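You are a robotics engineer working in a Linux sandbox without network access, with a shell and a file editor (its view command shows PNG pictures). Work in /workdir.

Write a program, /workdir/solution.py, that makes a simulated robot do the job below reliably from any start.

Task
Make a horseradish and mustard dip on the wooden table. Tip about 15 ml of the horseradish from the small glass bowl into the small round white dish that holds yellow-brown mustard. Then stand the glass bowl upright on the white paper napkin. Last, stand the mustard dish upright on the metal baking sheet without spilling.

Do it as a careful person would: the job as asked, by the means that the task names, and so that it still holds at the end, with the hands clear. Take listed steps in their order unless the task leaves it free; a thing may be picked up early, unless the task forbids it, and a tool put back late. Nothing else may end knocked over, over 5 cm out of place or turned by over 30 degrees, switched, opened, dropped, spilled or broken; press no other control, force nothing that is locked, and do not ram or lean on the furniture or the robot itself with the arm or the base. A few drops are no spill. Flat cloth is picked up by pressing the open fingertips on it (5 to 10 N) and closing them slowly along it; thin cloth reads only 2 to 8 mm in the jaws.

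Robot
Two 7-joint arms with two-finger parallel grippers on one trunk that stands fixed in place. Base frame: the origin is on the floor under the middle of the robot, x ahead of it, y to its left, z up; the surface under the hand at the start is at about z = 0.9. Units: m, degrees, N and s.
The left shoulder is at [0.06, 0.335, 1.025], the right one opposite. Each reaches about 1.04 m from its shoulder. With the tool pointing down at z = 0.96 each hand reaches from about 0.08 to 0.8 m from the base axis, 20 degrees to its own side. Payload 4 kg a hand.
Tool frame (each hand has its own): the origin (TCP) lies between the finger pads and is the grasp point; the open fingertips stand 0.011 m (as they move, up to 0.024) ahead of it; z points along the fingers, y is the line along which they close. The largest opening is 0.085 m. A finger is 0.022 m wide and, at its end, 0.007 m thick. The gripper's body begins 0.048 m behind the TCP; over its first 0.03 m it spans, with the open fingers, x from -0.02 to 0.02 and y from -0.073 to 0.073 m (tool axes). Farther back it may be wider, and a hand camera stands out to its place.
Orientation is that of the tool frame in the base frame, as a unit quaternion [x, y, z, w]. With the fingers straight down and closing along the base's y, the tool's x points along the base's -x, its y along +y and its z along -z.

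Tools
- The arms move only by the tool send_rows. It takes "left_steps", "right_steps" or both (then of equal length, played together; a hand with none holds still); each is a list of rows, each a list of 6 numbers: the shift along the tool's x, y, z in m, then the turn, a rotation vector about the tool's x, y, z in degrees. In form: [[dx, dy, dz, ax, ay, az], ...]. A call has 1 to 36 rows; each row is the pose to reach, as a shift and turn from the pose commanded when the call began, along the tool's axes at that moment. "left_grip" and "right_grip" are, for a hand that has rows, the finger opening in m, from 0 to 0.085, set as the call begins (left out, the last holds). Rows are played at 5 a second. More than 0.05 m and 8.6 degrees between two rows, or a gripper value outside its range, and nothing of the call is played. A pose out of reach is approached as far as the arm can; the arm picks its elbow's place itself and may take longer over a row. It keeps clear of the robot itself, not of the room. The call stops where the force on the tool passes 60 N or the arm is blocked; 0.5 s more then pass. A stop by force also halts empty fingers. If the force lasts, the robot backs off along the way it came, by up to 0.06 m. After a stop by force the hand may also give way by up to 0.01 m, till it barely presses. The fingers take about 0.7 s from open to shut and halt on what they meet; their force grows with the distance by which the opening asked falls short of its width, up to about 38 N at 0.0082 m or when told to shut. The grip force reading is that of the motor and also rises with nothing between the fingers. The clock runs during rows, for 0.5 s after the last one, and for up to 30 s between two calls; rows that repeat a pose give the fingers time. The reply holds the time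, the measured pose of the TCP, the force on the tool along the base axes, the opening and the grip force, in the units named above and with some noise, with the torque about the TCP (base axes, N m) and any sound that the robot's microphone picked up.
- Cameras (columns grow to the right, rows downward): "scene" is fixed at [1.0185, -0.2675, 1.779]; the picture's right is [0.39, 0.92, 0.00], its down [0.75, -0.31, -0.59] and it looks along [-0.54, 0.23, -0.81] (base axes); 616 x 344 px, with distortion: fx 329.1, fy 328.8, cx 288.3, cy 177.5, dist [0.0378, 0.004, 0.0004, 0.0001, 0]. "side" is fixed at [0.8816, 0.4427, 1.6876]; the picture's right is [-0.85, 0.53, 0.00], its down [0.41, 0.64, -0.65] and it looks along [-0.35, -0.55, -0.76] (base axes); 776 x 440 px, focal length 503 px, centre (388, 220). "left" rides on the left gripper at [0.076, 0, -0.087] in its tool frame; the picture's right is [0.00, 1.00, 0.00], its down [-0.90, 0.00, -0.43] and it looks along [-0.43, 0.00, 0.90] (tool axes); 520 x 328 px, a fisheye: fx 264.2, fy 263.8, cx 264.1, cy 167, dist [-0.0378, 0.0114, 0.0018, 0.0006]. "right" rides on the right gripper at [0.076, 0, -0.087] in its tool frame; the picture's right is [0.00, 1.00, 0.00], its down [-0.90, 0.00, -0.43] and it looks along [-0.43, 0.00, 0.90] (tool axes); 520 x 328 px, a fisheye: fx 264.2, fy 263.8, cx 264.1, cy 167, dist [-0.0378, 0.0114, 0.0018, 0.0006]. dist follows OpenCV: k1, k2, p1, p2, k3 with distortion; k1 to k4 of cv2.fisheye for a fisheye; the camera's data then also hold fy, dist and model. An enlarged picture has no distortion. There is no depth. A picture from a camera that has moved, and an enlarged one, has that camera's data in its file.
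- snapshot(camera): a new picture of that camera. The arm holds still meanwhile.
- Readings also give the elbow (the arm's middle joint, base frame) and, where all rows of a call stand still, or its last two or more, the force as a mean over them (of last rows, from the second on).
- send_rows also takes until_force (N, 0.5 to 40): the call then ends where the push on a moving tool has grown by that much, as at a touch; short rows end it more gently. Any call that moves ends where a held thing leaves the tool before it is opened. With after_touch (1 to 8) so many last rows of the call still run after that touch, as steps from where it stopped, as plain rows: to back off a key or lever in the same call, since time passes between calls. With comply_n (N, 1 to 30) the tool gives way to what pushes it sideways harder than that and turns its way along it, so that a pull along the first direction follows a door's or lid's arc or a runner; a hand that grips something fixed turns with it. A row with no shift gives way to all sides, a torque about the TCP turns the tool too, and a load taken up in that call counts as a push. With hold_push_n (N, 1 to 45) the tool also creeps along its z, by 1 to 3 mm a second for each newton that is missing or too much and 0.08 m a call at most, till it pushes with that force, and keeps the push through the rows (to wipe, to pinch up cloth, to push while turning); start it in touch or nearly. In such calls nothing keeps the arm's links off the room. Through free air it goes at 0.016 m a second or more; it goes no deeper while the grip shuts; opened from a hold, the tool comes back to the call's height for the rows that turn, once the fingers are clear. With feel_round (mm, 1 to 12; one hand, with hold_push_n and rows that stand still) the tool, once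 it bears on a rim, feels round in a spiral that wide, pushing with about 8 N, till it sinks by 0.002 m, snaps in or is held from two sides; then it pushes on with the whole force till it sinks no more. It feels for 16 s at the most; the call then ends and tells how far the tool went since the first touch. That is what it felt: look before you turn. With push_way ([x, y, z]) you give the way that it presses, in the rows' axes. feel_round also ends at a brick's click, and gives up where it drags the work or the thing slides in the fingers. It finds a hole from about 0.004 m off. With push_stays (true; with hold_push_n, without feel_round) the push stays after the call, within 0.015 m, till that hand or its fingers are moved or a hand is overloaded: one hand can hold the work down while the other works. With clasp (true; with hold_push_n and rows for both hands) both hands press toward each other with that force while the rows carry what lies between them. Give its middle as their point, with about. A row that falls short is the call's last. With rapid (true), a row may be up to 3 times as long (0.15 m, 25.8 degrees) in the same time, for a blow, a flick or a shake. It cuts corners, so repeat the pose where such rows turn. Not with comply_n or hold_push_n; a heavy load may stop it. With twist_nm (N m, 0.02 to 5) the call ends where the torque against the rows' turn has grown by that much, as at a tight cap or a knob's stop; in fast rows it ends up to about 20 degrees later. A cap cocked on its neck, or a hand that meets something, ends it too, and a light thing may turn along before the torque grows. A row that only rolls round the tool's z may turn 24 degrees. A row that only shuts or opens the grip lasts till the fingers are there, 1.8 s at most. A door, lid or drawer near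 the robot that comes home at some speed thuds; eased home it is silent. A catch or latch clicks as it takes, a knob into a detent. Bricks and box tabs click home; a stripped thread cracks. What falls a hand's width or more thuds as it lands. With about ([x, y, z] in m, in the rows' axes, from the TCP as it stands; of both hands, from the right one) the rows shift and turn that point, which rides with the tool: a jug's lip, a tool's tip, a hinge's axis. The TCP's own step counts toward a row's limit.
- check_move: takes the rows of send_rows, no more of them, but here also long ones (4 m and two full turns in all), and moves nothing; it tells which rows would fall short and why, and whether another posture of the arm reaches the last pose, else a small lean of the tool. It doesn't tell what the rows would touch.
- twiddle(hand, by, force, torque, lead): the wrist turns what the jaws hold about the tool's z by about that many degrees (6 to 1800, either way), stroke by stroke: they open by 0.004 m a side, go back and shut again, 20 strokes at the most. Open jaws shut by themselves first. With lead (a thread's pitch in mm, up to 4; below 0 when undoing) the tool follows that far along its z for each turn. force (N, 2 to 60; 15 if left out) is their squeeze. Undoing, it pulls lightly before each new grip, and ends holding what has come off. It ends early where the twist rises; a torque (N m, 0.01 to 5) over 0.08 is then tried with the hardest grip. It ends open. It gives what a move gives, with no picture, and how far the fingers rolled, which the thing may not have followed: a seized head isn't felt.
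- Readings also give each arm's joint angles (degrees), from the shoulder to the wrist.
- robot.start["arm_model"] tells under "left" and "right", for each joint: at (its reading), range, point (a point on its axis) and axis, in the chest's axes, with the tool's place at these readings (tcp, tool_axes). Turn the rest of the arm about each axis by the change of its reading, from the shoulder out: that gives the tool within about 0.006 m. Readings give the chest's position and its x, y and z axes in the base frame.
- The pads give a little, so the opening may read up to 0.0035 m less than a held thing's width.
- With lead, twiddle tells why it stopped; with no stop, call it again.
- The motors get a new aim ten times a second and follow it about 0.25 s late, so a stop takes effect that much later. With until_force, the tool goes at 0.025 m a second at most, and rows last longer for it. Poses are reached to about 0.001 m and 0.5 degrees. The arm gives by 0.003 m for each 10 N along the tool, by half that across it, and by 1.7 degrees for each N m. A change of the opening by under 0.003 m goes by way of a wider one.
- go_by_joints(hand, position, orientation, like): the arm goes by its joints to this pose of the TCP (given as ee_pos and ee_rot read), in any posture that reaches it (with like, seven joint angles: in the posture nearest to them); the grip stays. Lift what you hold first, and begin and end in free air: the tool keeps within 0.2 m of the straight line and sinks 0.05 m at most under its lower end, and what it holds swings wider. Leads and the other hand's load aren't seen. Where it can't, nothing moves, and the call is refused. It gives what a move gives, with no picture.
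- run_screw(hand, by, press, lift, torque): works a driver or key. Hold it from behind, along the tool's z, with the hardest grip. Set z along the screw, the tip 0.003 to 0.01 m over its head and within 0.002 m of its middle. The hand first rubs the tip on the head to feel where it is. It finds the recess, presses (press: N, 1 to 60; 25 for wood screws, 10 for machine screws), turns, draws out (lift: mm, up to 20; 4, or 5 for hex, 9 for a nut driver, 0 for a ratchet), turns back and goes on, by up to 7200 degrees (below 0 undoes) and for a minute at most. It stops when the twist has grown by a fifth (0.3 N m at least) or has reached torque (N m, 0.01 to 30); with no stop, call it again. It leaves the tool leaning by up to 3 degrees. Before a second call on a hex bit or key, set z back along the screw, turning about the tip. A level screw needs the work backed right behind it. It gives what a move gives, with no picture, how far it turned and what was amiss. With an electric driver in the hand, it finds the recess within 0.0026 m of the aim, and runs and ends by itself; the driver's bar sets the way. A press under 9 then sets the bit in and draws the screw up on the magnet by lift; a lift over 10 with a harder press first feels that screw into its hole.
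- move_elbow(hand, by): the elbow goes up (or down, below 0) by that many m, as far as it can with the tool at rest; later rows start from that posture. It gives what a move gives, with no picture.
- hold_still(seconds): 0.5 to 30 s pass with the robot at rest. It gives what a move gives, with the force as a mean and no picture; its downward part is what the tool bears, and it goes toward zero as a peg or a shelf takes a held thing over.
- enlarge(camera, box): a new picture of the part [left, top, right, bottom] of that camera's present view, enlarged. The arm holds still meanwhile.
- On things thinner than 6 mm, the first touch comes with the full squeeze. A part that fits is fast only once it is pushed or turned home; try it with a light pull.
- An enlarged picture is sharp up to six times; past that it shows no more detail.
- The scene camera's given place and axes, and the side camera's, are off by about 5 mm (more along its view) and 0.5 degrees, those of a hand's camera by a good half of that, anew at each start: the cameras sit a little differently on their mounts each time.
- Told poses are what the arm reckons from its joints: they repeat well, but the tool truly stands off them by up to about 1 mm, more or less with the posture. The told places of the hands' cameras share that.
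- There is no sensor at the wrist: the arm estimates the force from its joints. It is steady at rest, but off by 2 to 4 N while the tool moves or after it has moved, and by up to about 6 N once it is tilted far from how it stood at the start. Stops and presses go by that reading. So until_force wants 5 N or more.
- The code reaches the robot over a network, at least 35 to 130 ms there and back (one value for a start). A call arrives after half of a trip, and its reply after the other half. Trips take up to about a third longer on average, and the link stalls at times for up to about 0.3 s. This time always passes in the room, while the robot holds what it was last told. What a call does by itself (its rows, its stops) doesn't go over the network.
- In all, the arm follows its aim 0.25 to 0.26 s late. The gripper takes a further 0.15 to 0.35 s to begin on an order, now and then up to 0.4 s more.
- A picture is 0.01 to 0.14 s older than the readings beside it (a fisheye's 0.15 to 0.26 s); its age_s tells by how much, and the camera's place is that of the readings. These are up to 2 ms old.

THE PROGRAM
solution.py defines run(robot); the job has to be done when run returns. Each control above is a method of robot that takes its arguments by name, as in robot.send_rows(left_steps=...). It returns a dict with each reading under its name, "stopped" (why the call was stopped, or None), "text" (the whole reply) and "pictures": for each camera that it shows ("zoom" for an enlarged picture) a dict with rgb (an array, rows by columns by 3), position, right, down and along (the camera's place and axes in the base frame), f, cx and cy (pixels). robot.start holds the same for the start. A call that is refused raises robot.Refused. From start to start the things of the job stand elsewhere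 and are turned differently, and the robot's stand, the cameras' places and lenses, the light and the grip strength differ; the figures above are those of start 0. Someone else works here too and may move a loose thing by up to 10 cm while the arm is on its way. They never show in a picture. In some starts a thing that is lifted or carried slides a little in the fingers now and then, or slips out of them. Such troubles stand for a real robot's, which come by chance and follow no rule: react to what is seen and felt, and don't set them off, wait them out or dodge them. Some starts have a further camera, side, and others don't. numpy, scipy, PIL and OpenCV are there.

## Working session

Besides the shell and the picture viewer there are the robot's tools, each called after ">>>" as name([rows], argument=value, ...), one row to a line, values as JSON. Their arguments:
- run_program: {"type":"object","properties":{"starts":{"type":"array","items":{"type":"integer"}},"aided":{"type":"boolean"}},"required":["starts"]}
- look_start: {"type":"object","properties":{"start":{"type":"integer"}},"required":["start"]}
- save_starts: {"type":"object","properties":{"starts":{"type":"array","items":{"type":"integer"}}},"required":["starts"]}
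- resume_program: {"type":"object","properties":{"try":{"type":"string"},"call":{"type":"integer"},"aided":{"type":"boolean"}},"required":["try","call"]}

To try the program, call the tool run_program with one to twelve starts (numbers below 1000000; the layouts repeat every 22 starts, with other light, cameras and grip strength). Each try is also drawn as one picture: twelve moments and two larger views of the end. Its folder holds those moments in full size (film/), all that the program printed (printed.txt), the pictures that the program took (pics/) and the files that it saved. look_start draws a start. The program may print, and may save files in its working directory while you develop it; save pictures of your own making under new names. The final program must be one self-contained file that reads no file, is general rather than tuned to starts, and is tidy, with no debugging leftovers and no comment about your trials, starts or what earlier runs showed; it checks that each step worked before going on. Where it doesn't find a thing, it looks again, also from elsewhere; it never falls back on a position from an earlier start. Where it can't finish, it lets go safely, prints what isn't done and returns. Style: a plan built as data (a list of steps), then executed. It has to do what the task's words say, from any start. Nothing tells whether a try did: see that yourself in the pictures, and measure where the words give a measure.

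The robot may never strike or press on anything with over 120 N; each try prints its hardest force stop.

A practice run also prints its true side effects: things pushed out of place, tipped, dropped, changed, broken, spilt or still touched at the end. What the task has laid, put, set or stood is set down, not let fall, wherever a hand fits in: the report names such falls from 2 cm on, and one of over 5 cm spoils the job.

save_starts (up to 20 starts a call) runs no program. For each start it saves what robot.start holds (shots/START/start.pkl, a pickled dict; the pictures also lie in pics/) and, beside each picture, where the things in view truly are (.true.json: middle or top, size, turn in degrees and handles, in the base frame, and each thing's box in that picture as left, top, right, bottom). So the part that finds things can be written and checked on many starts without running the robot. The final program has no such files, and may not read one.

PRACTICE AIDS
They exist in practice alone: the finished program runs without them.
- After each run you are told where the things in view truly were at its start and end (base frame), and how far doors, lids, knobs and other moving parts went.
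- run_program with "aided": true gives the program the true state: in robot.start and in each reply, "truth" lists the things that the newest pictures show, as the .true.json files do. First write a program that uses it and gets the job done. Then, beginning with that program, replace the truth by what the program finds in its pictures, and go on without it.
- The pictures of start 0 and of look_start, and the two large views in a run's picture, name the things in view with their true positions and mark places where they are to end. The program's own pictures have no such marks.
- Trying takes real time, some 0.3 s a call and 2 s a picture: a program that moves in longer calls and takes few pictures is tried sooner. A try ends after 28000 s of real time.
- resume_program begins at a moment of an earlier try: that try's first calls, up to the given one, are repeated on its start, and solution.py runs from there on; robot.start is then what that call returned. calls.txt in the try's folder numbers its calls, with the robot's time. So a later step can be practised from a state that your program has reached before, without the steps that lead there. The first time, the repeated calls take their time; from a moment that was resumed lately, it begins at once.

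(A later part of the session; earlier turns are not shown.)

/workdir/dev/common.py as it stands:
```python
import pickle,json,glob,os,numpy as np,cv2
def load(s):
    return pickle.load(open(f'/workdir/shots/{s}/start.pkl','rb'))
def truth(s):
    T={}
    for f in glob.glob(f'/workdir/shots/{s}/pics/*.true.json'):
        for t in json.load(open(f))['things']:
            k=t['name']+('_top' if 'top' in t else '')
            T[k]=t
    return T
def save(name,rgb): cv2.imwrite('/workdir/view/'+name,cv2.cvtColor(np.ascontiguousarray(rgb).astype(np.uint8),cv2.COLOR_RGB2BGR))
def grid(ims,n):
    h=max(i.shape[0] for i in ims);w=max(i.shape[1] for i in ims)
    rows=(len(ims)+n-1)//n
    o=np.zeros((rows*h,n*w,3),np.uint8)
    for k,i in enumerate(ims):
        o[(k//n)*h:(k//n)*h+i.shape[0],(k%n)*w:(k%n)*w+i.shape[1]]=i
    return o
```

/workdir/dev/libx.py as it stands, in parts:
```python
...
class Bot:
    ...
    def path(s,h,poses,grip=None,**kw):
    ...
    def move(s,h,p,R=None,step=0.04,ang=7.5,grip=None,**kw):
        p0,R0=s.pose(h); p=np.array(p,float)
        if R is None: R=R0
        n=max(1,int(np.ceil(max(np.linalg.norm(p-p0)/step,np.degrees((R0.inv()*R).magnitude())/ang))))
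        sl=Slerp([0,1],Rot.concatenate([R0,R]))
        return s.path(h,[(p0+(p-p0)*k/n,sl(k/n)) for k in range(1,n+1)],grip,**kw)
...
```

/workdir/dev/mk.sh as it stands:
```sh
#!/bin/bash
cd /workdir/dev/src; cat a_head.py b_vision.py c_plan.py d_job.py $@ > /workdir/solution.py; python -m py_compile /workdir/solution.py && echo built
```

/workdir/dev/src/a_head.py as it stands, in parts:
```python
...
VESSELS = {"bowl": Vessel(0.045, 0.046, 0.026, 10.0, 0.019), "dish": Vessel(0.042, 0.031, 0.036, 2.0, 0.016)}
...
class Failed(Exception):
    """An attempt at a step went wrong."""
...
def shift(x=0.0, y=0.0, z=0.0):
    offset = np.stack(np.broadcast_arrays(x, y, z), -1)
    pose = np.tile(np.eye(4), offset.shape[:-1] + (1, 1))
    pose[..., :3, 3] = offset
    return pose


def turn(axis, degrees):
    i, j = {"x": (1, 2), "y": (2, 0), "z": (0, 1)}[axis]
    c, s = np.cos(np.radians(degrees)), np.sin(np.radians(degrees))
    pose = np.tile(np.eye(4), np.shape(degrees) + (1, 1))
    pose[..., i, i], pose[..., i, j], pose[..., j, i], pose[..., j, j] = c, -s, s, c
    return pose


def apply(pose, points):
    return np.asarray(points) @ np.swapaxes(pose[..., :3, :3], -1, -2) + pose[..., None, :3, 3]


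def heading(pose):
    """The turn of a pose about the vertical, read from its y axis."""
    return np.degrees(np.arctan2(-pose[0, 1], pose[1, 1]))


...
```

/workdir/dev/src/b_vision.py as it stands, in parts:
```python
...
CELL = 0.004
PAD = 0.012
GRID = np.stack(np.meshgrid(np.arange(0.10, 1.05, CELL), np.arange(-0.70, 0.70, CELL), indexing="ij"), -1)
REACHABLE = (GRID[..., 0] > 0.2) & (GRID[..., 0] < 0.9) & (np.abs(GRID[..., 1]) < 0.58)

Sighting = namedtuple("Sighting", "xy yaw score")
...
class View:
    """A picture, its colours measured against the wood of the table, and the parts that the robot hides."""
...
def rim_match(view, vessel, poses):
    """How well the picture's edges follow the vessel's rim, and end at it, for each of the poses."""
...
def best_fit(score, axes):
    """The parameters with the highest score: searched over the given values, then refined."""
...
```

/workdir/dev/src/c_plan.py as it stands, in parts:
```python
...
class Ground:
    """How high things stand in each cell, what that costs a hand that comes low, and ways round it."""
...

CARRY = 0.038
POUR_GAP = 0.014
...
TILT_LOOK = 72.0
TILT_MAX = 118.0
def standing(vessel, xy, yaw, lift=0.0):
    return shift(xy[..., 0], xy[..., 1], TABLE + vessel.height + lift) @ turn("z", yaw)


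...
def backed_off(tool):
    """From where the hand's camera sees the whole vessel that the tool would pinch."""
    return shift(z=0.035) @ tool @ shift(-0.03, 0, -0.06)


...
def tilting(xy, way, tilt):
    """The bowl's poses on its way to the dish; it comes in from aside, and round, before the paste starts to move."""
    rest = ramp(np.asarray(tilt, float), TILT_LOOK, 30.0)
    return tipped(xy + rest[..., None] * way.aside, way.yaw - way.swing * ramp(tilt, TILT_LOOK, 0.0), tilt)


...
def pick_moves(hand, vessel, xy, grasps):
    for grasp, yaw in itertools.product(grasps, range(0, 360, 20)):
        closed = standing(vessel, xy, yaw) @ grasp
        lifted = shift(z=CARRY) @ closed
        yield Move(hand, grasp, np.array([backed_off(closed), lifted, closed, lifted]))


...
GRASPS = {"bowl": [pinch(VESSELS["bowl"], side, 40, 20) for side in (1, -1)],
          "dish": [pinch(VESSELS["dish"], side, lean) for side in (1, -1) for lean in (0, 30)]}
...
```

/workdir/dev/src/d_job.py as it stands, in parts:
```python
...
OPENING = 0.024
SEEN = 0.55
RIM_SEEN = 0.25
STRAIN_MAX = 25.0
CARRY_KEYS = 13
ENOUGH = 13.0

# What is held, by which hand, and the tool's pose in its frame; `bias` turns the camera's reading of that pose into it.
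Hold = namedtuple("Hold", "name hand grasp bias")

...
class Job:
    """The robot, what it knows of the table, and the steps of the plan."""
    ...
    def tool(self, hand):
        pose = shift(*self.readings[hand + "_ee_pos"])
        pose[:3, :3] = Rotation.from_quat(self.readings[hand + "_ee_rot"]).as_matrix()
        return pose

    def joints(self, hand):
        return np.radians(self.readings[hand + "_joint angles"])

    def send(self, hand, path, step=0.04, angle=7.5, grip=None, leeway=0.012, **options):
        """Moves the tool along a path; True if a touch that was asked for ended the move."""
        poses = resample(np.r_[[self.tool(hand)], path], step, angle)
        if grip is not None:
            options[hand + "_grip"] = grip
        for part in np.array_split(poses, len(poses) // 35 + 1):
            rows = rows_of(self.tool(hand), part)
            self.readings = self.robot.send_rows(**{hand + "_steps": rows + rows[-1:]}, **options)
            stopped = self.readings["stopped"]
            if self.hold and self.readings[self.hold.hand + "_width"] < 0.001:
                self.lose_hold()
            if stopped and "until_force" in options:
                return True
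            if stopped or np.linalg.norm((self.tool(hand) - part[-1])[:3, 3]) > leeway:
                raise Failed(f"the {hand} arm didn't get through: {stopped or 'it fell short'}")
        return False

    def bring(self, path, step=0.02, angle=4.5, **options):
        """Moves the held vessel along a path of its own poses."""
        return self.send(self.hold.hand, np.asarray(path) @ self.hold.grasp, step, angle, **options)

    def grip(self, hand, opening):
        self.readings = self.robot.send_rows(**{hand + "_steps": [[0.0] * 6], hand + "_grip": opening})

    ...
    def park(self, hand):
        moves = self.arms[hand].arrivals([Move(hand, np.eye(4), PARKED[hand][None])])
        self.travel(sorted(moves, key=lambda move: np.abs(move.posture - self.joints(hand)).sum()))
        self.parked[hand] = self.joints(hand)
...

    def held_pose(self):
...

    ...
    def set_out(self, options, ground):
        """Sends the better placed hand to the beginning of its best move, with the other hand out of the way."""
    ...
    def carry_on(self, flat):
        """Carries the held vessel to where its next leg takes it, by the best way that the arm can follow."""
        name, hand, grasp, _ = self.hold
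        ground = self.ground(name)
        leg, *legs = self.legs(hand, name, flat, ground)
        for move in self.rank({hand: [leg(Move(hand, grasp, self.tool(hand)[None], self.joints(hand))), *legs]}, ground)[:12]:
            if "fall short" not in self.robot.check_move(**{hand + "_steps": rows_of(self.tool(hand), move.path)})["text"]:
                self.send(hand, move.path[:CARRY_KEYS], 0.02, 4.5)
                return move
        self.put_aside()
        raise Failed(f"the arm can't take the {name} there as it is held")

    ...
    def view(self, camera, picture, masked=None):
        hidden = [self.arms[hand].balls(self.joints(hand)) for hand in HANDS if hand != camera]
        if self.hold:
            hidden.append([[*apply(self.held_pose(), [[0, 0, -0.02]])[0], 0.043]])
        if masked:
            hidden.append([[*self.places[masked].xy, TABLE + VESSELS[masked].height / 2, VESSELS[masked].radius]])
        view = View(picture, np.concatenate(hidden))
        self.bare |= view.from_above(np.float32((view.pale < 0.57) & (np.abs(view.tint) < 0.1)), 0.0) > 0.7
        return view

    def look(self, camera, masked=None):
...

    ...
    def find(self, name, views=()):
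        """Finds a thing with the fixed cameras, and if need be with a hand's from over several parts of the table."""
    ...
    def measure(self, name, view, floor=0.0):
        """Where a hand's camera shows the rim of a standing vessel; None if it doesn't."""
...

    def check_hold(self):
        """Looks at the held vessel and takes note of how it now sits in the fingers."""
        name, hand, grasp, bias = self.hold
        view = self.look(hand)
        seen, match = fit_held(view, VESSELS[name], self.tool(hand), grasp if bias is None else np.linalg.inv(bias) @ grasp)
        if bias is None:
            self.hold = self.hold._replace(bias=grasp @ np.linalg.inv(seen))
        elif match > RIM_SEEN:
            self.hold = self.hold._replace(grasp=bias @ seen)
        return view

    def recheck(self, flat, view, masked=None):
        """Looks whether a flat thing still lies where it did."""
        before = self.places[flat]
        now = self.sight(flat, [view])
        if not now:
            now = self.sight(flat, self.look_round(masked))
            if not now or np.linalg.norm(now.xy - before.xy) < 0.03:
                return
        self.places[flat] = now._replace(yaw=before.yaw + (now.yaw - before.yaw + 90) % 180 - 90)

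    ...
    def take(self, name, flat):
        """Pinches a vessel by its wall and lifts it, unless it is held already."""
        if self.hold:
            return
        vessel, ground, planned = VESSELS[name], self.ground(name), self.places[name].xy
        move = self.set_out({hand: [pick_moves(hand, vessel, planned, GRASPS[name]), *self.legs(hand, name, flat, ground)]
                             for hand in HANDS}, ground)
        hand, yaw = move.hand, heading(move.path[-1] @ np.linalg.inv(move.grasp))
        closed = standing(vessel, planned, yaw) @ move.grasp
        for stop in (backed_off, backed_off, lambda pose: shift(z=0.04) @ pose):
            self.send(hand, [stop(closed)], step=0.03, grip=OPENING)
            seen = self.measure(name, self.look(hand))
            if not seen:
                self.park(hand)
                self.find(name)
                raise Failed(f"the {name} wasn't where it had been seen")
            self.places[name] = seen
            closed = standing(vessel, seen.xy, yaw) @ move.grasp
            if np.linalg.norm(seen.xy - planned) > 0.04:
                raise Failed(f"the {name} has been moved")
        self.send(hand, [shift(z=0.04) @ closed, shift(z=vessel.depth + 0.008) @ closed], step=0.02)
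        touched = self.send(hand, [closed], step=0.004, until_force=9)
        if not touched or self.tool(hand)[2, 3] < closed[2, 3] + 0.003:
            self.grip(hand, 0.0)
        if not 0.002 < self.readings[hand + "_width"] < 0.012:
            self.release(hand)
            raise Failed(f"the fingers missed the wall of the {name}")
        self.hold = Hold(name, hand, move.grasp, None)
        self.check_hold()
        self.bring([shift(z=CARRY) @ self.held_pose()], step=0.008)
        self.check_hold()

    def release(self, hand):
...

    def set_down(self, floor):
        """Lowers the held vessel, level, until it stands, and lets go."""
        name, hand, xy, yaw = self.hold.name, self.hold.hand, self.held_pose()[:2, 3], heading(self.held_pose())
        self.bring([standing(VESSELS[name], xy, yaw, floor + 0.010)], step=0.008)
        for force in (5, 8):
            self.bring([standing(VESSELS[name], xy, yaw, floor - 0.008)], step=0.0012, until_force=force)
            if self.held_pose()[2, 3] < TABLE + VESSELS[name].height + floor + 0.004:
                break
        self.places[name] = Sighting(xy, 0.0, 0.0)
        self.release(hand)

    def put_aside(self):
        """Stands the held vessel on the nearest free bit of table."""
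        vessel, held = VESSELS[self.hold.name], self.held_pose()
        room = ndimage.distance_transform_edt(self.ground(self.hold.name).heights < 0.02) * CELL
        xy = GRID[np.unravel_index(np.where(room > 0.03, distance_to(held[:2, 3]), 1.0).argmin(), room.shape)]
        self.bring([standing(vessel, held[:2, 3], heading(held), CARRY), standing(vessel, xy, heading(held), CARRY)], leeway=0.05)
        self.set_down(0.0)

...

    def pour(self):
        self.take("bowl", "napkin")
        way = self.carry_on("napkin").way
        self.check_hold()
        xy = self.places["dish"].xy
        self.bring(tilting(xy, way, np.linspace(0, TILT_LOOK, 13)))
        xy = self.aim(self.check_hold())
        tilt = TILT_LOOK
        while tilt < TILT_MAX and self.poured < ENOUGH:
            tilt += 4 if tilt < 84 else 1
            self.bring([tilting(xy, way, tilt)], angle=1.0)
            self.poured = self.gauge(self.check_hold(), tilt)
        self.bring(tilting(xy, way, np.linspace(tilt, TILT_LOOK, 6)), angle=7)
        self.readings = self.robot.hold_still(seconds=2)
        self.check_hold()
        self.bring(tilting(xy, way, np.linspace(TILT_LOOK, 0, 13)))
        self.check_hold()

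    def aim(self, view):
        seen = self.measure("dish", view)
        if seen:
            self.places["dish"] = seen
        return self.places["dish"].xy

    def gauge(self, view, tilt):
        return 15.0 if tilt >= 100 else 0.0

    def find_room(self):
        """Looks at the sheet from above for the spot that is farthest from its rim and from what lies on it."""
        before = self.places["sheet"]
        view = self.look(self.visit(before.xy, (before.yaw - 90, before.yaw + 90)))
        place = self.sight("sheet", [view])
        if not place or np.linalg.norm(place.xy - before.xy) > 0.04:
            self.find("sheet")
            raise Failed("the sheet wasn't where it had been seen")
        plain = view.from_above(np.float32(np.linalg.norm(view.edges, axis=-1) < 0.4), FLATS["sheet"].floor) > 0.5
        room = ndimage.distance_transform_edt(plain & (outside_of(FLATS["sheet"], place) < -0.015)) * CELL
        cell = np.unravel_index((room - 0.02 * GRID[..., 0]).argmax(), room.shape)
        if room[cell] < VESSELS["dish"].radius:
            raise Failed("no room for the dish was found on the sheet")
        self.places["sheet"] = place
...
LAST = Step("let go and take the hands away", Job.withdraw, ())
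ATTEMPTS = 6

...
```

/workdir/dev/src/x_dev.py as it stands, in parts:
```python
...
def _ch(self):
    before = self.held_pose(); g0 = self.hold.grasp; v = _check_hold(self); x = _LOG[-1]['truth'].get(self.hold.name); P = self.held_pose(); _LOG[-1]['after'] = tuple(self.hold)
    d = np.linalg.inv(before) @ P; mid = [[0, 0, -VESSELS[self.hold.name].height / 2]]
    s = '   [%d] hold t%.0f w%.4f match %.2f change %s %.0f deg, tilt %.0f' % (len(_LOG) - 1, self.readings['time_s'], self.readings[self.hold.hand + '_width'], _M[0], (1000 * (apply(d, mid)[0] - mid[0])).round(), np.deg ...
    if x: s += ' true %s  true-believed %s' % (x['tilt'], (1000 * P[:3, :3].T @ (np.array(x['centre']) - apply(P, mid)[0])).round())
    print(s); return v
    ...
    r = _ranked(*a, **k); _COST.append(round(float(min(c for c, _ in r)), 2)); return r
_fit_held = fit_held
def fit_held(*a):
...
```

View /workdir/view/sheet.png

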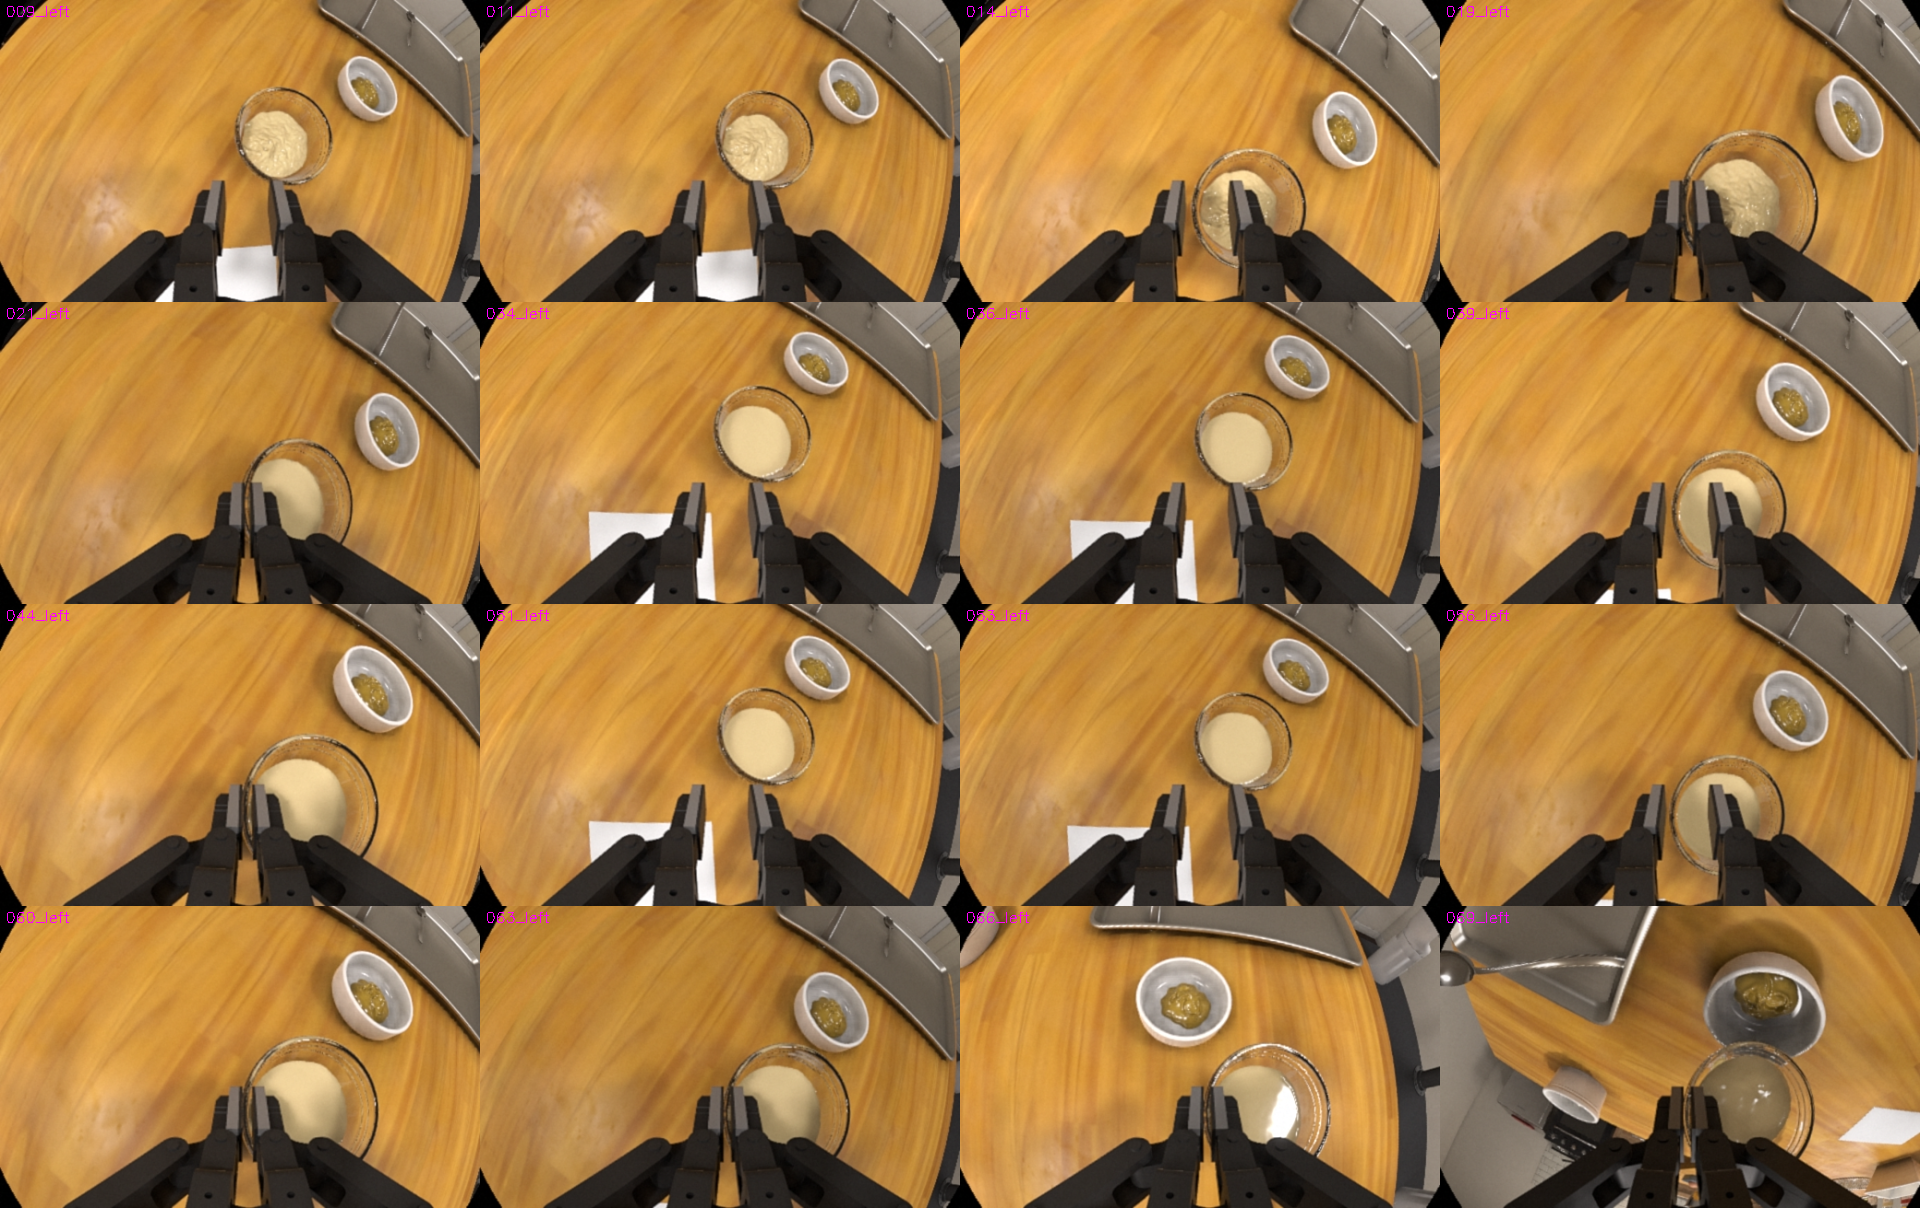

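```bash
cd /workdir; grep -h -i -E "force|grasp|w0|width" runs/008_start44/printed.txt | head -12 | cut -c1-220; echo; head -30 runs/008_start0/printed.txt | cut -c1-220; cat > dev/src/x_lift.py <<'E'

np.set_printoptions(precision=4, suppress=True, linewidth=200)
def _t(rep,n='small glass bowl'):
    t = rep.get('truth')
    if isinstance(t, dict): t = t.get('things', t)
    return [x for x in t if x['name']==n and 'centre' in x][0]
def run(robot):
    job=Job(robot); h='left'; V=VESSELS['bowl']
    xy=np.array(_t(robot.start)['centre'][:2])
    job.park('right'); job.parked['left']=job.joints('left')
    G=GRASPS['bowl'][1]
    m=job.set_out({h:[pick_moves(h,V,xy,[G])]},Ground(np.zeros(GRID.shape[:2])))
    yaw=heading(m.path[-1]@np.linalg.inv(G)); print('yaw',yaw)
    def st(tag):
        x=_t(robot.snapshot(camera=h)); P=job.tool(h)@np.linalg.inv(G); c=apply(P,[[0,0,-.023]])[0]
        print('  ',tag,'t%.1f w%.4f F%.0f'%(job.readings['time_s'],job.readings[h+'_width'],job.readings[h+'_grasp_force']),(1000*P[:3,:3].T@(x['centre']-c)).round(),'tilt',x['tilt'],job.readings['stopped'])
        return np.array(x['centre'][:2])
    def mv(P,**k):
        try: job.send(h,P,**k)
        except Failed as e: print('   F',str(e)[:90])
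    for g in [0.002,0.002,0.0,0.0,0.002,0.0,0.002,0.0]:
        C=standing(V,xy,yaw)@G
        mv([backed_off(C)],grip=OPENING); mv([shift(z=.04)@C]); xy=st('over'); C=standing(V,xy,yaw)@G
        mv([shift(z=.03)@C,C],step=.008); job.grip(h,g); job.readings=robot.hold_still(seconds=0.5); print('grip',g)
        mv([shift(z=.038)@C],step=.008); st('lift')
        mv([shift(-.05,0,.038)@C,shift(0,0,.038)@C],step=.02); st('carry')
        mv([shift(z=.006)@C],step=.008,until_force=8); job.grip(h,OPENING); mv([shift(z=.04)@C],step=.01)
E
cd dev; ./mk.sh x_lift.py
```

```text
STOP stopped in row 4 (left hand): the force on the tool changed by as much as was asked; the commanded pose now lies on the row's line, as far along as the tool got

== 50 0.015 13 0 F [0.2, -0.2, 0.5]
  th 0 tilt 3 c [2. 0. 1.] w 0.0055 35.9
  th 0 tilt 0 c [ -2. -33. -61.] w 0.0 28.3
STOP stopped in row 2 (left hand): the held thing left the tool; the commanded pose is now the measured one
  th 75 tilt 0 c [ -3. -33. -62.] w 0.0 28.5
Traceback (most recent call last):
  File "solution.py", line 144, in run
    b.path(h,[at(t) for t in np.linspace(75,0,14)[1:]]); rec(0)
    ~~~~~~^^^^^^^^^^^^^^^^^^^^^^^^^^^^^^^^^^^^^^^^^^^^^
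  File "solution.py", line 21, in path
    s.last=s.r.send_rows(**a,**kw)
           ~~~~~~~~~~~~~^^^^^^^^^^
Refused: row 1 steps farther than a row can; nothing moved
built
```

>>> run_program(starts=[1], aided=true)

```text
start 1: the program ran to its end; ended at 144 s after 106 calls; force stops 0; side effects: none; picture: runs/015_start1/film.png
truly, at the start (base frame, m): small glass bowl middle [0.701, 0.089, 0.923], turned -52.0 degrees; mustard dish middle [0.63, -0.045, 0.915], turned -83.0 degrees; paper napkin middle [0.658, 0.268, 0.901], its own corners [[0.569, 0.3, 0.9], [0.65, 0.174, 0.9], [0.65, 0.174, 0.901], [0.569, 0.3, 0.901]], 54% lying open; baking sheet top [0.555, -0.277, 0.904], turned 1.0 degrees; baking sheet middle [0.555, -0.277, 0.909], turned 1.0 degrees; teaspoon middle [0.562, -0.312, 0.911], turned -89.0 degrees; spoon middle [0.667, -0.228, 0.951], turned -88.0 degrees
truly, at the end (base frame, m): small glass bowl middle [0.734, 0.084, 0.923], turned -24.0 degrees; mustard dish middle [0.63, -0.045, 0.915], turned -83.0 degrees; paper napkin middle [0.658, 0.268, 0.901], its own corners [[0.569, 0.3, 0.9], [0.65, 0.174, 0.9], [0.65, 0.174, 0.901], [0.569, 0.3, 0.901]], 54% lying open; baking sheet top [0.556, -0.277, 0.904], turned 1.0 degrees; mayonnaise ramekin middle [0.965, -0.166, 0.928], turned -90.0 degrees; teaspoon middle [0.562, -0.312, 0.911], turned -89.0 degrees; spoon middle [0.671, -0.226, 0.955], turned -88.0 degrees; zucchini stick middle [1.069, 0.36, 0.919], turned -110.0 degrees; baking sheet middle [0.556, -0.277, 0.909], turned 1.0 degrees; rectangular dish middle [0.723, 0.552, 0.934], turned -90.0 degrees; zucchini stick middle [1.084, 0.403, 0.921], turned -106.0 degrees
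yaw 119.99999999999999
   over t12.0 w0.0241 F0 [  1.  -0. -40.] tilt 0 None
grip 0.002
   lift t19.0 w0.0059 F40 [-1. -1.  1.] tilt 1 None
   carry t21.2 w0.0059 F40 [-1. -1.  0.] tilt 1 None
   over t29.1 w0.0241 F0 [ -1.  -3. -39.] tilt 0 None
grip 0.002
   lift t35.9 w0.0059 F40 [-1. -1. -0.] tilt 2 None
   carry t37.9 w0.0059 F40 [-1. -1. -0.] tilt 2 None
   over t45.9 w0.0241 F0 [ -3.  -4. -41.] tilt 0 None
grip 0.0
   lift t52.3 w0.0063 F40 [-1. -1.  0.] tilt 1 None
   carry t54.6 w0.0059 F40 [-3. -2. -1.] tilt 2 None
   over t62.4 w0.0241 F0 [ -2.  -4. -40.] tilt 0 None
grip 0.0
   lift t68.8 w0.0059 F40 [-1. -1. -0.] tilt 1 None
   carry t70.9 w0.0059 F39 [-1. -1. -0.] tilt 1 None
   over t78.9 w0.0241 F0 [  1.  -5. -40.] tilt 0 None
grip 0.002
   lift t85.8 w0.0059 F39 [-1. -1. -0.] tilt 2 None
   carry t88.2 w0.0049 F38 [-5. -1. -5.] tilt 5 None
   over t96.1 w0.0241 F0 [ -5.  -1. -39.] tilt 0 None
grip 0.0
   lift t102.5 w0.0056 F40 [-1. -1.  0.] tilt 1 None
   carry t104.5 w0.0056 F39 [-1. -2. -0.] tilt 1 None
   over t112.6 w0.0241 F0 [ -1.  -4. -40.] tilt 0 None
grip 0.002
   lift t120.3 w0.0035 F36 [ -3. -10. -28.] tilt 20 None
   carry t122.3 w0.0035 F37 [ -3.  -9. -27.] tilt 19 None
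   over t130.1 w0.0241 F0 [ -5.   2. -40.] tilt 0 None
grip 0.0
   lift t136.5 w0.0063 F40 [-1. -2.  0.] tilt 1 None
   carry t138.7 w0.0063 F40 [-1. -1.  1.] tilt 1 None
```

```bash
cd /workdir/dev; cat > th.py <<'E'
import sys,time
from common import *
exec(''.join(open(f'src/{n}.py').read() for n in ('a_head','b_vision','c_plan')))
np.set_printoptions(linewidth=200,suppress=True,precision=2)
def pose(st,h):
    p=shift(*st[h+'_ee_pos']); p[:3,:3]=Rotation.from_quat(st[h+'_ee_rot']).as_matrix(); return p
def fit_held(view, vessel, tool, grasp):
    def slid(trials):
        x, z, angle = trials.T
        return shift(x, 0, z + PAD) @ turn("y", angle) @ shift(z=-PAD) @ np.linalg.inv(grasp)
    def score(trials):
        return rim_match(view, vessel, tool @ slid(trials)) - np.linalg.norm(trials * [2, 2, 0.006], axis=1)
    change, match = best_fit(score, (np.arange(-0.03, 0.013, 0.002), np.arange(-0.012, 0.031, 0.002), np.arange(-16, 17, 8)))
    return np.linalg.inv(slid(change[None])[0]), match, score(np.zeros((1,3)))[0], change
for d in sys.argv[1:]:
  for dd in sorted(glob.glob(f'/workdir/runs/{d}*')):
    L=pickle.load(open(dd+'/log.pkl','rb')); print(dd)
    for i,l in enumerate(L):
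        if not l['hold'] or l['who'][0] not in('check_hold',) : continue
        n,h,g,b=l['hold'][:4]; V=VESSELS[n]; T=pose(l['read'],h); v=View(l['pic'])
        if b is None:
            g0=g; seen,m,m0,ch=fit_held(v,V,T,g); bias=g@np.linalg.inv(seen); cur=seen; acc=True
        else:
            t=time.time(); seen,m,m0,ch=fit_held(v,V,T,cur); acc=m>m0+0.08
            if acc: cur=seen
        P=T@np.linalg.inv(bias@cur); P0=T@np.linalg.inv(g0); mid=[[0,0,-V.height/2]]; x=l['truth'].get(n)
        if x: print(i,n,'w',l['read'][h+'_width'],'m %.2f m0 %.2f'%(m,m0),'*' if acc else ' ',(ch*[1e3,1e3,1]).round(),'slide',(1000*P0[:3,:3].T@(x['centre']-apply(P0,mid)[0])).round(),'resid',(1000*P[:3,:3].T@(x['centre']-apply(P,mid)[0])).round(),'tilt true',x['tilt'],'nom %.0f bel %.0f'%tuple(np.degrees(np.arccos(np.minimum(1,[P0[2,2],P[2,2]])))))
E
python th.py 014
```

```text
/workdir/runs/014_start1
5 bowl w 0.0056 m 0.58 m0 0.58 * [-0.  0.  0.] slide [-1. -2. -0.] resid [-1. -2. -0.] tilt true 1 nom 1 bel 1
6 bowl w 0.0035 m 0.47 m0 0.23 * [-18.  34.  -2.] slide [ -3.  -4. -23.] resid [ 6. -8. 14.] tilt true 12 nom 1 bel 2
12 bowl w 0.0059 m 0.63 m0 0.56 * [ 1.  2. -1.] slide [-1. -1. -1.] resid [-1. -1. -1.] tilt true 1 nom 0 bel 0
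16 bowl w 0.0059 m 0.62 m0 0.57 * [0. 2. 0.] slide [-1. -2. -1.] resid [-1. -2. -1.] tilt true 1 nom 0 bel 0
17 bowl w 0.0046 m 0.56 m0 0.15 * [-8.  8.  0.] slide [ -1.   1. -12.] resid [-1. -1. -1.] tilt true 1 nom 0 bel 0
18 bowl w 0.0046 m 0.58 m0 0.57   [-0. -0.  0.] slide [ -2.   1. -12.] resid [-1. -1. -1.] tilt true 2 nom 1 bel 0
19 bowl w 0.0046 m 0.60 m0 0.44 * [ 1. -6.  1.] slide [ -2.   2. -10.] resid [-4.  0. -4.] tilt true 72 nom 72 bel 71
20 bowl w 0.0046 m 0.60 m0 0.58   [ 0.  1. -1.] slide [ -1.   2. -10.] resid [-3.  1. -4.] tilt true 77 nom 78 bel 76
21 bowl w 0.0038 m 0.54 m0 0.54   [-0.  0.  0.] slide [-2.  2. -9.] resid [-4.  0. -3.] tilt true 79 nom 80 bel 78
22 bowl w 0.0046 m 0.53 m0 0.43 * [ 2. -0.  1.] slide [-3.  2. -9.] resid [-4.  1. -4.] tilt true 82 nom 85 bel 83
23 bowl w 0.0046 m 0.48 m0 0.48   [ 0.  0. -0.] slide [-3.  2. -9.] resid [-4.  1. -4.] tilt true 86 nom 88 bel 86
24 bowl w 0.0046 m 0.50 m0 0.49   [ 0.  0. -0.] slide [-3.  2. -9.] resid [-3.  1. -4.] tilt true 90 nom 92 bel 90
25 bowl w 0.0046 m 0.47 m0 0.47   [ 0.  0. -0.] slide [-4.  2. -9.] resid [-4.  2. -4.] tilt true 90 nom 93 bel 90
26 bowl w 0.0046 m 0.51 m0 0.51   [0. 0. 0.] slide [-4.  2. -9.] resid [-4.  1. -4.] tilt true 91 nom 93 bel 91
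27 bowl w 0.0046 m 0.42 m0 0.36   [-4.  1. -0.] slide [-3.  2. -8.] resid [-4.  1. -4.] tilt true 92 nom 95 bel 93
28 bowl w 0.0046 m 0.41 m0 0.37   [-3.  1. -2.] slide [-4.  2. -8.] resid [-4.  1. -4.] tilt true 97 nom 99 bel 97
29 bowl w 0.0046 m 0.48 m0 0.45   [-1. -0. -0.] slide [-4.  3. -9.] resid [-4.  2. -4.] tilt true 97 nom 100 bel 98
30 bowl w 0.0046 m 0.51 m0 0.50   [-0. -1.  0.] slide [-4.  2. -8.] resid [-4.  1. -3.] tilt true 96 nom 98 bel 96
31 bowl w 0.0046 m 0.44 m0 0.43   [-2. -1.  0.] slide [-3.  2. -9.] resid [-3.  1. -4.] tilt true 94 nom 96 bel 94
32 bowl w 0.0046 m 0.47 m0 0.42   [-1. -0. -0.] slide [-4.  2. -9.] resid [-4.  1. -4.] tilt true 95 nom 98 bel 96
33 bowl w 0.0046 m 0.51 m0 0.51   [-0. -0.  0.] slide [-3.  2. -9.] resid [-4.  2. -4.] tilt true 95 nom 98 bel 96
34 bowl w 0.0046 m 0.54 m0 0.53   [0. 0. 0.] slide [-3.  2. -9.] resid [-3.  1. -4.] tilt true 97 nom 100 bel 97
35 bowl w 0.0046 m 0.53 m0 0.51   [-1. -1.  2.] slide [-4.  2. -9.] resid [-4.  1. -4.] tilt true 98 nom 101 bel 99
36 bowl w 0.0046 m 0.53 m0 0.48   [-0. -2.  1.] slide [-3.  2. -8.] resid [-4.  1. -3.] tilt true 100 nom 103 bel 101
37 bowl w 0.0046 m 0.53 m0 0.52   [-0. -1.  1.] slide [-4.  2. -8.] resid [-4.  1. -4.] tilt true 99 nom 102 bel 100
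38 bowl w 0.0046 m 0.54 m0 0.49   [-0. -1.  0.] slide [-3.  2. -8.] resid [-3.  1. -3.] tilt true 104 nom 107 bel 105
39 bowl w 0.0046 m 0.55 m0 0.55   [ 1.  0. -0.] slide [-4.  3. -8.] resid [-4.  2. -3.] tilt true 72 nom 75 bel 73
40 bowl w 0.0035 m 0.53 m0 0.29 * [0. 5. 1.] slide [ -7.   1. -12.] resid [-3.  1. -3.] tilt true 4 nom 7 bel 4
41 bowl w 0.0035 m 0.54 m0 0.53   [ 0. -0.  0.] slide [ -7.   0. -12.] resid [-3.  0. -4.] tilt true 2 nom 3 bel 0
52 dish w 0.0066 m 0.53 m0 0.34 * [  6.   5. -10.] slide [-5. -1.  2.] resid [-5. -1.  2.] tilt true 3 nom 0 bel 0
53 dish w 0.0066 m 0.57 m0 0.56   [-0. -1. -0.] slide [-5.  0.  2.] resid [-5.  0.  2.] tilt true 3 nom 0 bel 0
54 dish w 0.0063 m 0.52 m0 0.42 * [1. 1. 1.] slide [-6. -1.  2.] resid [-4. -1.  3.] tilt true 5 nom 0 bel 1
/workdir/runs/014_start22
5 bowl w 0.0061 m 0.58 m0 0.29 * [ 2.  4. -2.] slide [-2. -0.  0.] resid [-2. -0.  0.] tilt true 2 nom 1 bel 1
6 bowl w 0.0061 m 0.54 m0 0.45 * [-1.  3. -1.] slide [-1. -1. -1.] resid [-0. -2.  1.] tilt true 1 nom 1 bel 2
7 bowl w 0.0061 m 0.52 m0 0.50   [-0. -0. -0.] slide [-1. -2. -2.] resid [-0. -2.  1.] tilt true 1 nom 1 bel 0
8 bowl w 0.0061 m 0.48 m0 0.47   [ 0. -1.  0.] slide [-2. -1. -1.] resid [-1. -1.  1.] tilt true 71 nom 71 bel 72
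9 bowl w 0.0061 m 0.50 m0 0.45   [ 1.  1. -1.] slide [-1. -1. -1.] resid [-0. -1.  2.] tilt true 75 nom 75 bel 76
10 bowl w 0.0061 m 0.42 m0 0.36   [ 3. -0. -2.] slide [-2. -1. -0.] resid [-1. -1.  2.] tilt true 81 nom 81 bel 82
11 bowl w 0.0061 m 0.43 m0 0.38   [ 1.  0. -1.] slide [-2. -1. -1.] resid [-1. -1.  1.] tilt true 87 nom 87 bel 88
12 bowl w 0.0061 m 0.43 m0 0.37   [ 3.  2. -4.] slide [-2. -1. -1.] resid [-1. -1.  1.] tilt true 89 nom 89 bel 90
13 bowl w 0.0061 m 0.41 m0 0.37   [1. 0. 0.] slide [-1. -1. -1.] resid [-1. -1.  2.] tilt true 90 nom 90 bel 91
14 bowl w 0.0061 m 0.46 m0 0.40   [ 2.  1. -1.] slide [-2. -1. -1.] resid [-1. -1.  1.] tilt true 77 nom 77 bel 79
15 bowl w 0.0061 m 0.44 m0 0.37   [ 2.  1. -2.] slide [-2. -1. -0.] resid [-1. -1.  2.] tilt true 83 nom 83 bel 84
16 bowl w 0.0061 m 0.41 m0 0.39   [ 1.  1. -1.] slide [-2. -1. -1.] resid [-1. -1.  1.] tilt true 83 nom 82 bel 84
17 bowl w 0.0061 m 0.43 m0 0.36   [ 2.  1. -2.] slide [-2. -1. -1.] resid [-1. -1.  1.] tilt true 85 nom 85 bel 86
18 bowl w 0.0061 m 0.42 m0 0.31 * [ 2. -0. -1.] slide [-1. -1. -1.] resid [ 0. -1.  0.] tilt true 86 nom 86 bel 89
19 bowl w 0.0061 m 0.46 m0 0.42   [ 1.  2. -2.] slide [-2. -1. -0.] resid [-0. -1.  1.] tilt true 85 nom 85 bel 87
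20 bowl w 0.0061 m 0.45 m0 0.42   [ 1.  1. -1.] slide [-1. -0. -1.] resid [ 0. -0.  0.] tilt true 85 nom 85 bel 88
21 bowl w 0.0061 m 0.43 m0 0.41   [ 0.  1. -1.] slide [-2. -1. -1.] resid [-0. -0.  0.] tilt true 87 nom 87 bel 90
22 bowl w 0.0061 m 0.46 m0 0.41   [ 0.  1. -1.] slide [-2. -1. -0.] resid [-0. -0.  1.] tilt true 87 nom 87 bel 89
23 bowl w 0.0061 m 0.35 m0 0.29   [ 1.  1. -0.] slide [-1. -1. -1.] resid [ 0. -1. -0.] tilt true 92 nom 93 bel 95
24 bowl w 0.0061 m 0.38 m0 0.34   [-0.  3. -0.] slide [-2. -1. -1.] resid [-1. -0.  0.] tilt true 78 nom 78 bel 80
25 bowl w 0.0061 m 0.38 m0 0.31   [-0.  3. -1.] slide [-2. -1. -1.] resid [-0. -0.  0.] tilt true 78 nom 78 bel 80
26 bowl w 0.0061 m 0.36 m0 0.35   [-0. -0.  0.] slide [-2. -1. -0.] resid [-1. -1.  1.] tilt true 94 nom 94 bel 96
27 bowl w 0.0061 m 0.37 m0 0.35   [ 2. -1. -2.] slide [-1. -1. -1.] resid [ 0. -1.  1.] tilt true 102 nom 102 bel 104
28 bowl w 0.0061 m 0.45 m0 0.43   [-1.  1.  0.] slide [-2. -1. -1.] resid [ 0. -1.  1.] tilt true 67 nom 67 bel 70
29 bowl w 0.0061 m 0.40 m0 0.36   [  6.   8. -10.] slide [-2. -1. -1.] resid [-0. -1. -0.] tilt true 5 nom 5 bel 3
30 bowl w 0.0061 m 0.54 m0 0.52   [-1.  0. -0.] slide [-1. -1. -1.] resid [ 0. -0.  0.] tilt true 12 nom 12 bel 9
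39 dish w 0.0061 m 0.38 m0 0.35 * [ 3.  1. -2.] slide [-0. -1.  0.] resid [-0. -1.  0.] tilt true 1 nom 0 bel 0
40 dish w 0.0061 m 0.41 m0 0.41   [ 0. -0. -0.] slide [-0. -0.  0.] resid [-0. -0.  0.] tilt true 1 nom 0 bel 0
41 dish w 0.0061 m 0.50 m0 0.47   [-2.  1.  2.] slide [-1. -0.  0.] resid [-1. -0.  0.] tilt true 1 nom 0 bel 0
```

```bash
cd /workdir/dev/src; python - <<'E'
s=open('b_vision.py').read()
a=s.index('def fit_held(')
s=s[:a]+'''def fit_held(view, vessel, tool, grasp, margin):
    """The tool's pose in the frame of the held vessel; as before, unless a slide fits better by the margin."""
    def slid(trials):
        x, z, angle = trials.T
        return shift(x, 0, z + PAD) @ turn("y", angle) @ shift(z=-PAD) @ np.linalg.inv(grasp)

    def score(trials):
        return rim_match(view, vessel, tool @ slid(trials)) - np.linalg.norm(trials * [2, 2, 0.006], axis=1)

    change, match = best_fit(score, (np.arange(-0.024, 0.013, 0.002), np.arange(-0.012, 0.025, 0.002), np.arange(-16, 17, 8)))
    return np.linalg.inv(slid(change[None])[0]) if match > max(score(np.zeros((1, 3)))[0] + margin, RIM_SEEN) else grasp
'''
s=s.replace("PAD = 0.012\n","PAD = 0.012\nSEEN = 0.55\nRIM_SEEN = 0.25\n")
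open('b_vision.py','w').write(s)
s=open('c_plan.py').read()
s=s.replace("CARRY = 0.038","CARRY = 0.042")
open('c_plan.py','w').write(s)
s=open('d_job.py').read()
s=s.replace("SEEN = 0.55\nRIM_SEEN = 0.25\n","")
s=s.replace('''# What is held, by which hand, and the tool's pose in its frame; `bias` turns the camera's reading of that pose into it.
Hold = namedtuple("Hold", "name hand grasp bias")''','''# What a hand holds; the tool's pose in its frame now and at first; what turns the camera's reading into that pose.
Hold = namedtuple("Hold", "name hand grasp first bias")''')
s=s.replace("name, hand, grasp, _ = self.hold","name, hand, grasp, *_ = self.hold")
a=s.index('    def check_hold(self):'); b=s.index('    def recheck(')
s=s[:a]+'''    def check_hold(self):
        """Looks at the held vessel and takes note of how it now sits in the fingers."""
        name, hand, grasp, _, bias = self.hold
        view = self.look(hand)
        self.hold = self.hold._replace(grasp=bias @ fit_held(view, VESSELS[name], self.tool(hand), np.linalg.inv(bias) @ grasp, 0.08))
        return view

    def secure(self):
        """Puts the level vessel down if it has slid so far that it needs a new grip."""
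        name, _, grasp, first, _ = self.hold
        if np.linalg.norm((first @ np.linalg.inv(grasp))[:3, 3]) > 0.45 * VESSELS[name].depth:
            self.put_aside()
            raise Failed(f"the {name} has slid in the fingers")

'''+s[b:]
s=s.replace('''        self.hold = Hold(name, hand, move.grasp, None)
        self.check_hold()
        self.bring([shift(z=CARRY) @ self.held_pose()], step=0.008)
        self.check_hold()
''','''        seen = fit_held(self.look(hand), vessel, self.tool(hand), move.grasp, 0.0)
        self.hold = Hold(name, hand, move.grasp, move.grasp, move.grasp @ np.linalg.inv(seen))
        self.bring([shift(z=CARRY) @ self.held_pose()], step=0.008)
        self.check_hold()
        self.secure()
''')
s=s.replace('''        if self.hold:
            return
        vessel, ground, planned''','''        if self.hold:
            return self.secure()
        vessel, ground, planned''')
s=s.replace("for stop in (backed_off, backed_off, lambda pose: shift(z=0.04) @ pose):","for stop in (backed_off, lambda pose: shift(z=0.045) @ pose):")
s=s.replace("self.send(hand, [shift(z=0.04) @ closed, shift(z=vessel.depth + 0.008) @ closed], step=0.02)","self.send(hand, [shift(z=0.035) @ closed, shift(z=vessel.depth + 0.008) @ closed], step=0.02)")
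s=s.replace('''            if self.hold and self.readings[self.hold.hand + "_width"] < 0.001:''','''            if self.hold and (self.readings[hand + "_width"] < 0.001 or "left the tool" in (stopped or "")):''')
a=s.index('    def set_down('); b=s.index('    def put_aside(')
s=s[:a]+'''    def set_down(self, floor):
        """Lowers the held vessel, level, until it stands, and lets go."""
        name, hand, grasp, first, _ = self.hold
        down = standing(VESSELS[name], self.held_pose()[:2, 3], heading(self.held_pose()), floor)
        lowest = shift(z=min(first[2, 3] - grasp[2, 3], 0) - 0.008) @ down
        self.bring([shift(z=0.010) @ down], step=0.008)
        for force in (5, 8):
            self.bring([lowest], step=0.0012, until_force=force)
            if self.held_pose()[2, 3] < down[2, 3] + 0.004:
                break
        self.places[name] = Sighting(down[:2, 3], 0.0, 0.0)
        self.release(hand)

'''+s[b:]
a=s.index('    def pour(self):'); b=s.index('    def gauge(')
s=s[:a]+'''    def pour(self):
        if self.poured >= ENOUGH:
            return
        self.take("bowl", "napkin")
        way = self.carry_on("napkin").way
        self.check_hold()
        self.secure()
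        xy = self.places["dish"].xy
        try:
            self.bring(tilting(xy, way, np.linspace(0, TILT_LOOK, 13)))
            seen = self.measure("dish", self.check_hold())
            if seen and np.linalg.norm(seen.xy - xy) < 0.035:
                xy, self.places["dish"] = seen.xy, seen
                self.dose(xy, way)
        finally:
            self.right_up(xy, way)
        if self.poured < ENOUGH:
            self.find("dish")
            raise Failed("the dish wasn't under the bowl's lip")

    def dose(self, xy, way):
        """Tilts the bowl on, a little at a time, until enough has left it or the dish is no longer there."""
        tilt = TILT_LOOK
        while tilt < TILT_MAX and self.poured < ENOUGH:
            tilt += 4 if tilt < 84 else 1
            self.bring([tilting(xy, way, tilt)], angle=1.0)
            view = self.check_hold()
            self.poured = self.gauge(view, tilt)
            if fit_standing(view, VESSELS["dish"], xy, 0.009).score < RIM_SEEN:
                break

    def right_up(self, xy, way):
        """Tilts the bowl back, waiting over the dish for what hangs from its lip."""
        if not self.hold:
            return
        tilt = np.degrees(np.arccos(np.clip(self.held_pose()[2, 2], -1, 1)))
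        if tilt > TILT_LOOK + 5:
            self.bring(tilting(xy, way, np.linspace(tilt, TILT_LOOK, 6)), angle=7)
            self.readings = self.robot.hold_still(seconds=2)
            self.check_hold()
        self.bring(tilting(xy, way, np.linspace(min(tilt, TILT_LOOK), 0, 13)))
        self.check_hold()

'''+s[b:]
s=s.replace("ATTEMPTS = 6","ATTEMPTS = 10")
open('d_job.py','w').write(s)
s=open('x_dev.py').read()
a=s.index('_fit_held = '); b=s.index('_send = ')
s=s[:a]+'''_fit_standing = fit_standing
def fit_standing(v, V, xy, reach, floor=0.0):
    r = _fit_standing(v, V, xy, reach, floor)
    if reach < 0.01: _M[0] = r.score
    return r
'''+s[b:]
s=s.replace("match %.2f","dish %.2f")
open('x_dev.py','w').write(s)
E
cd ..; ./mk.sh x_dev.py
```

```text
built
```

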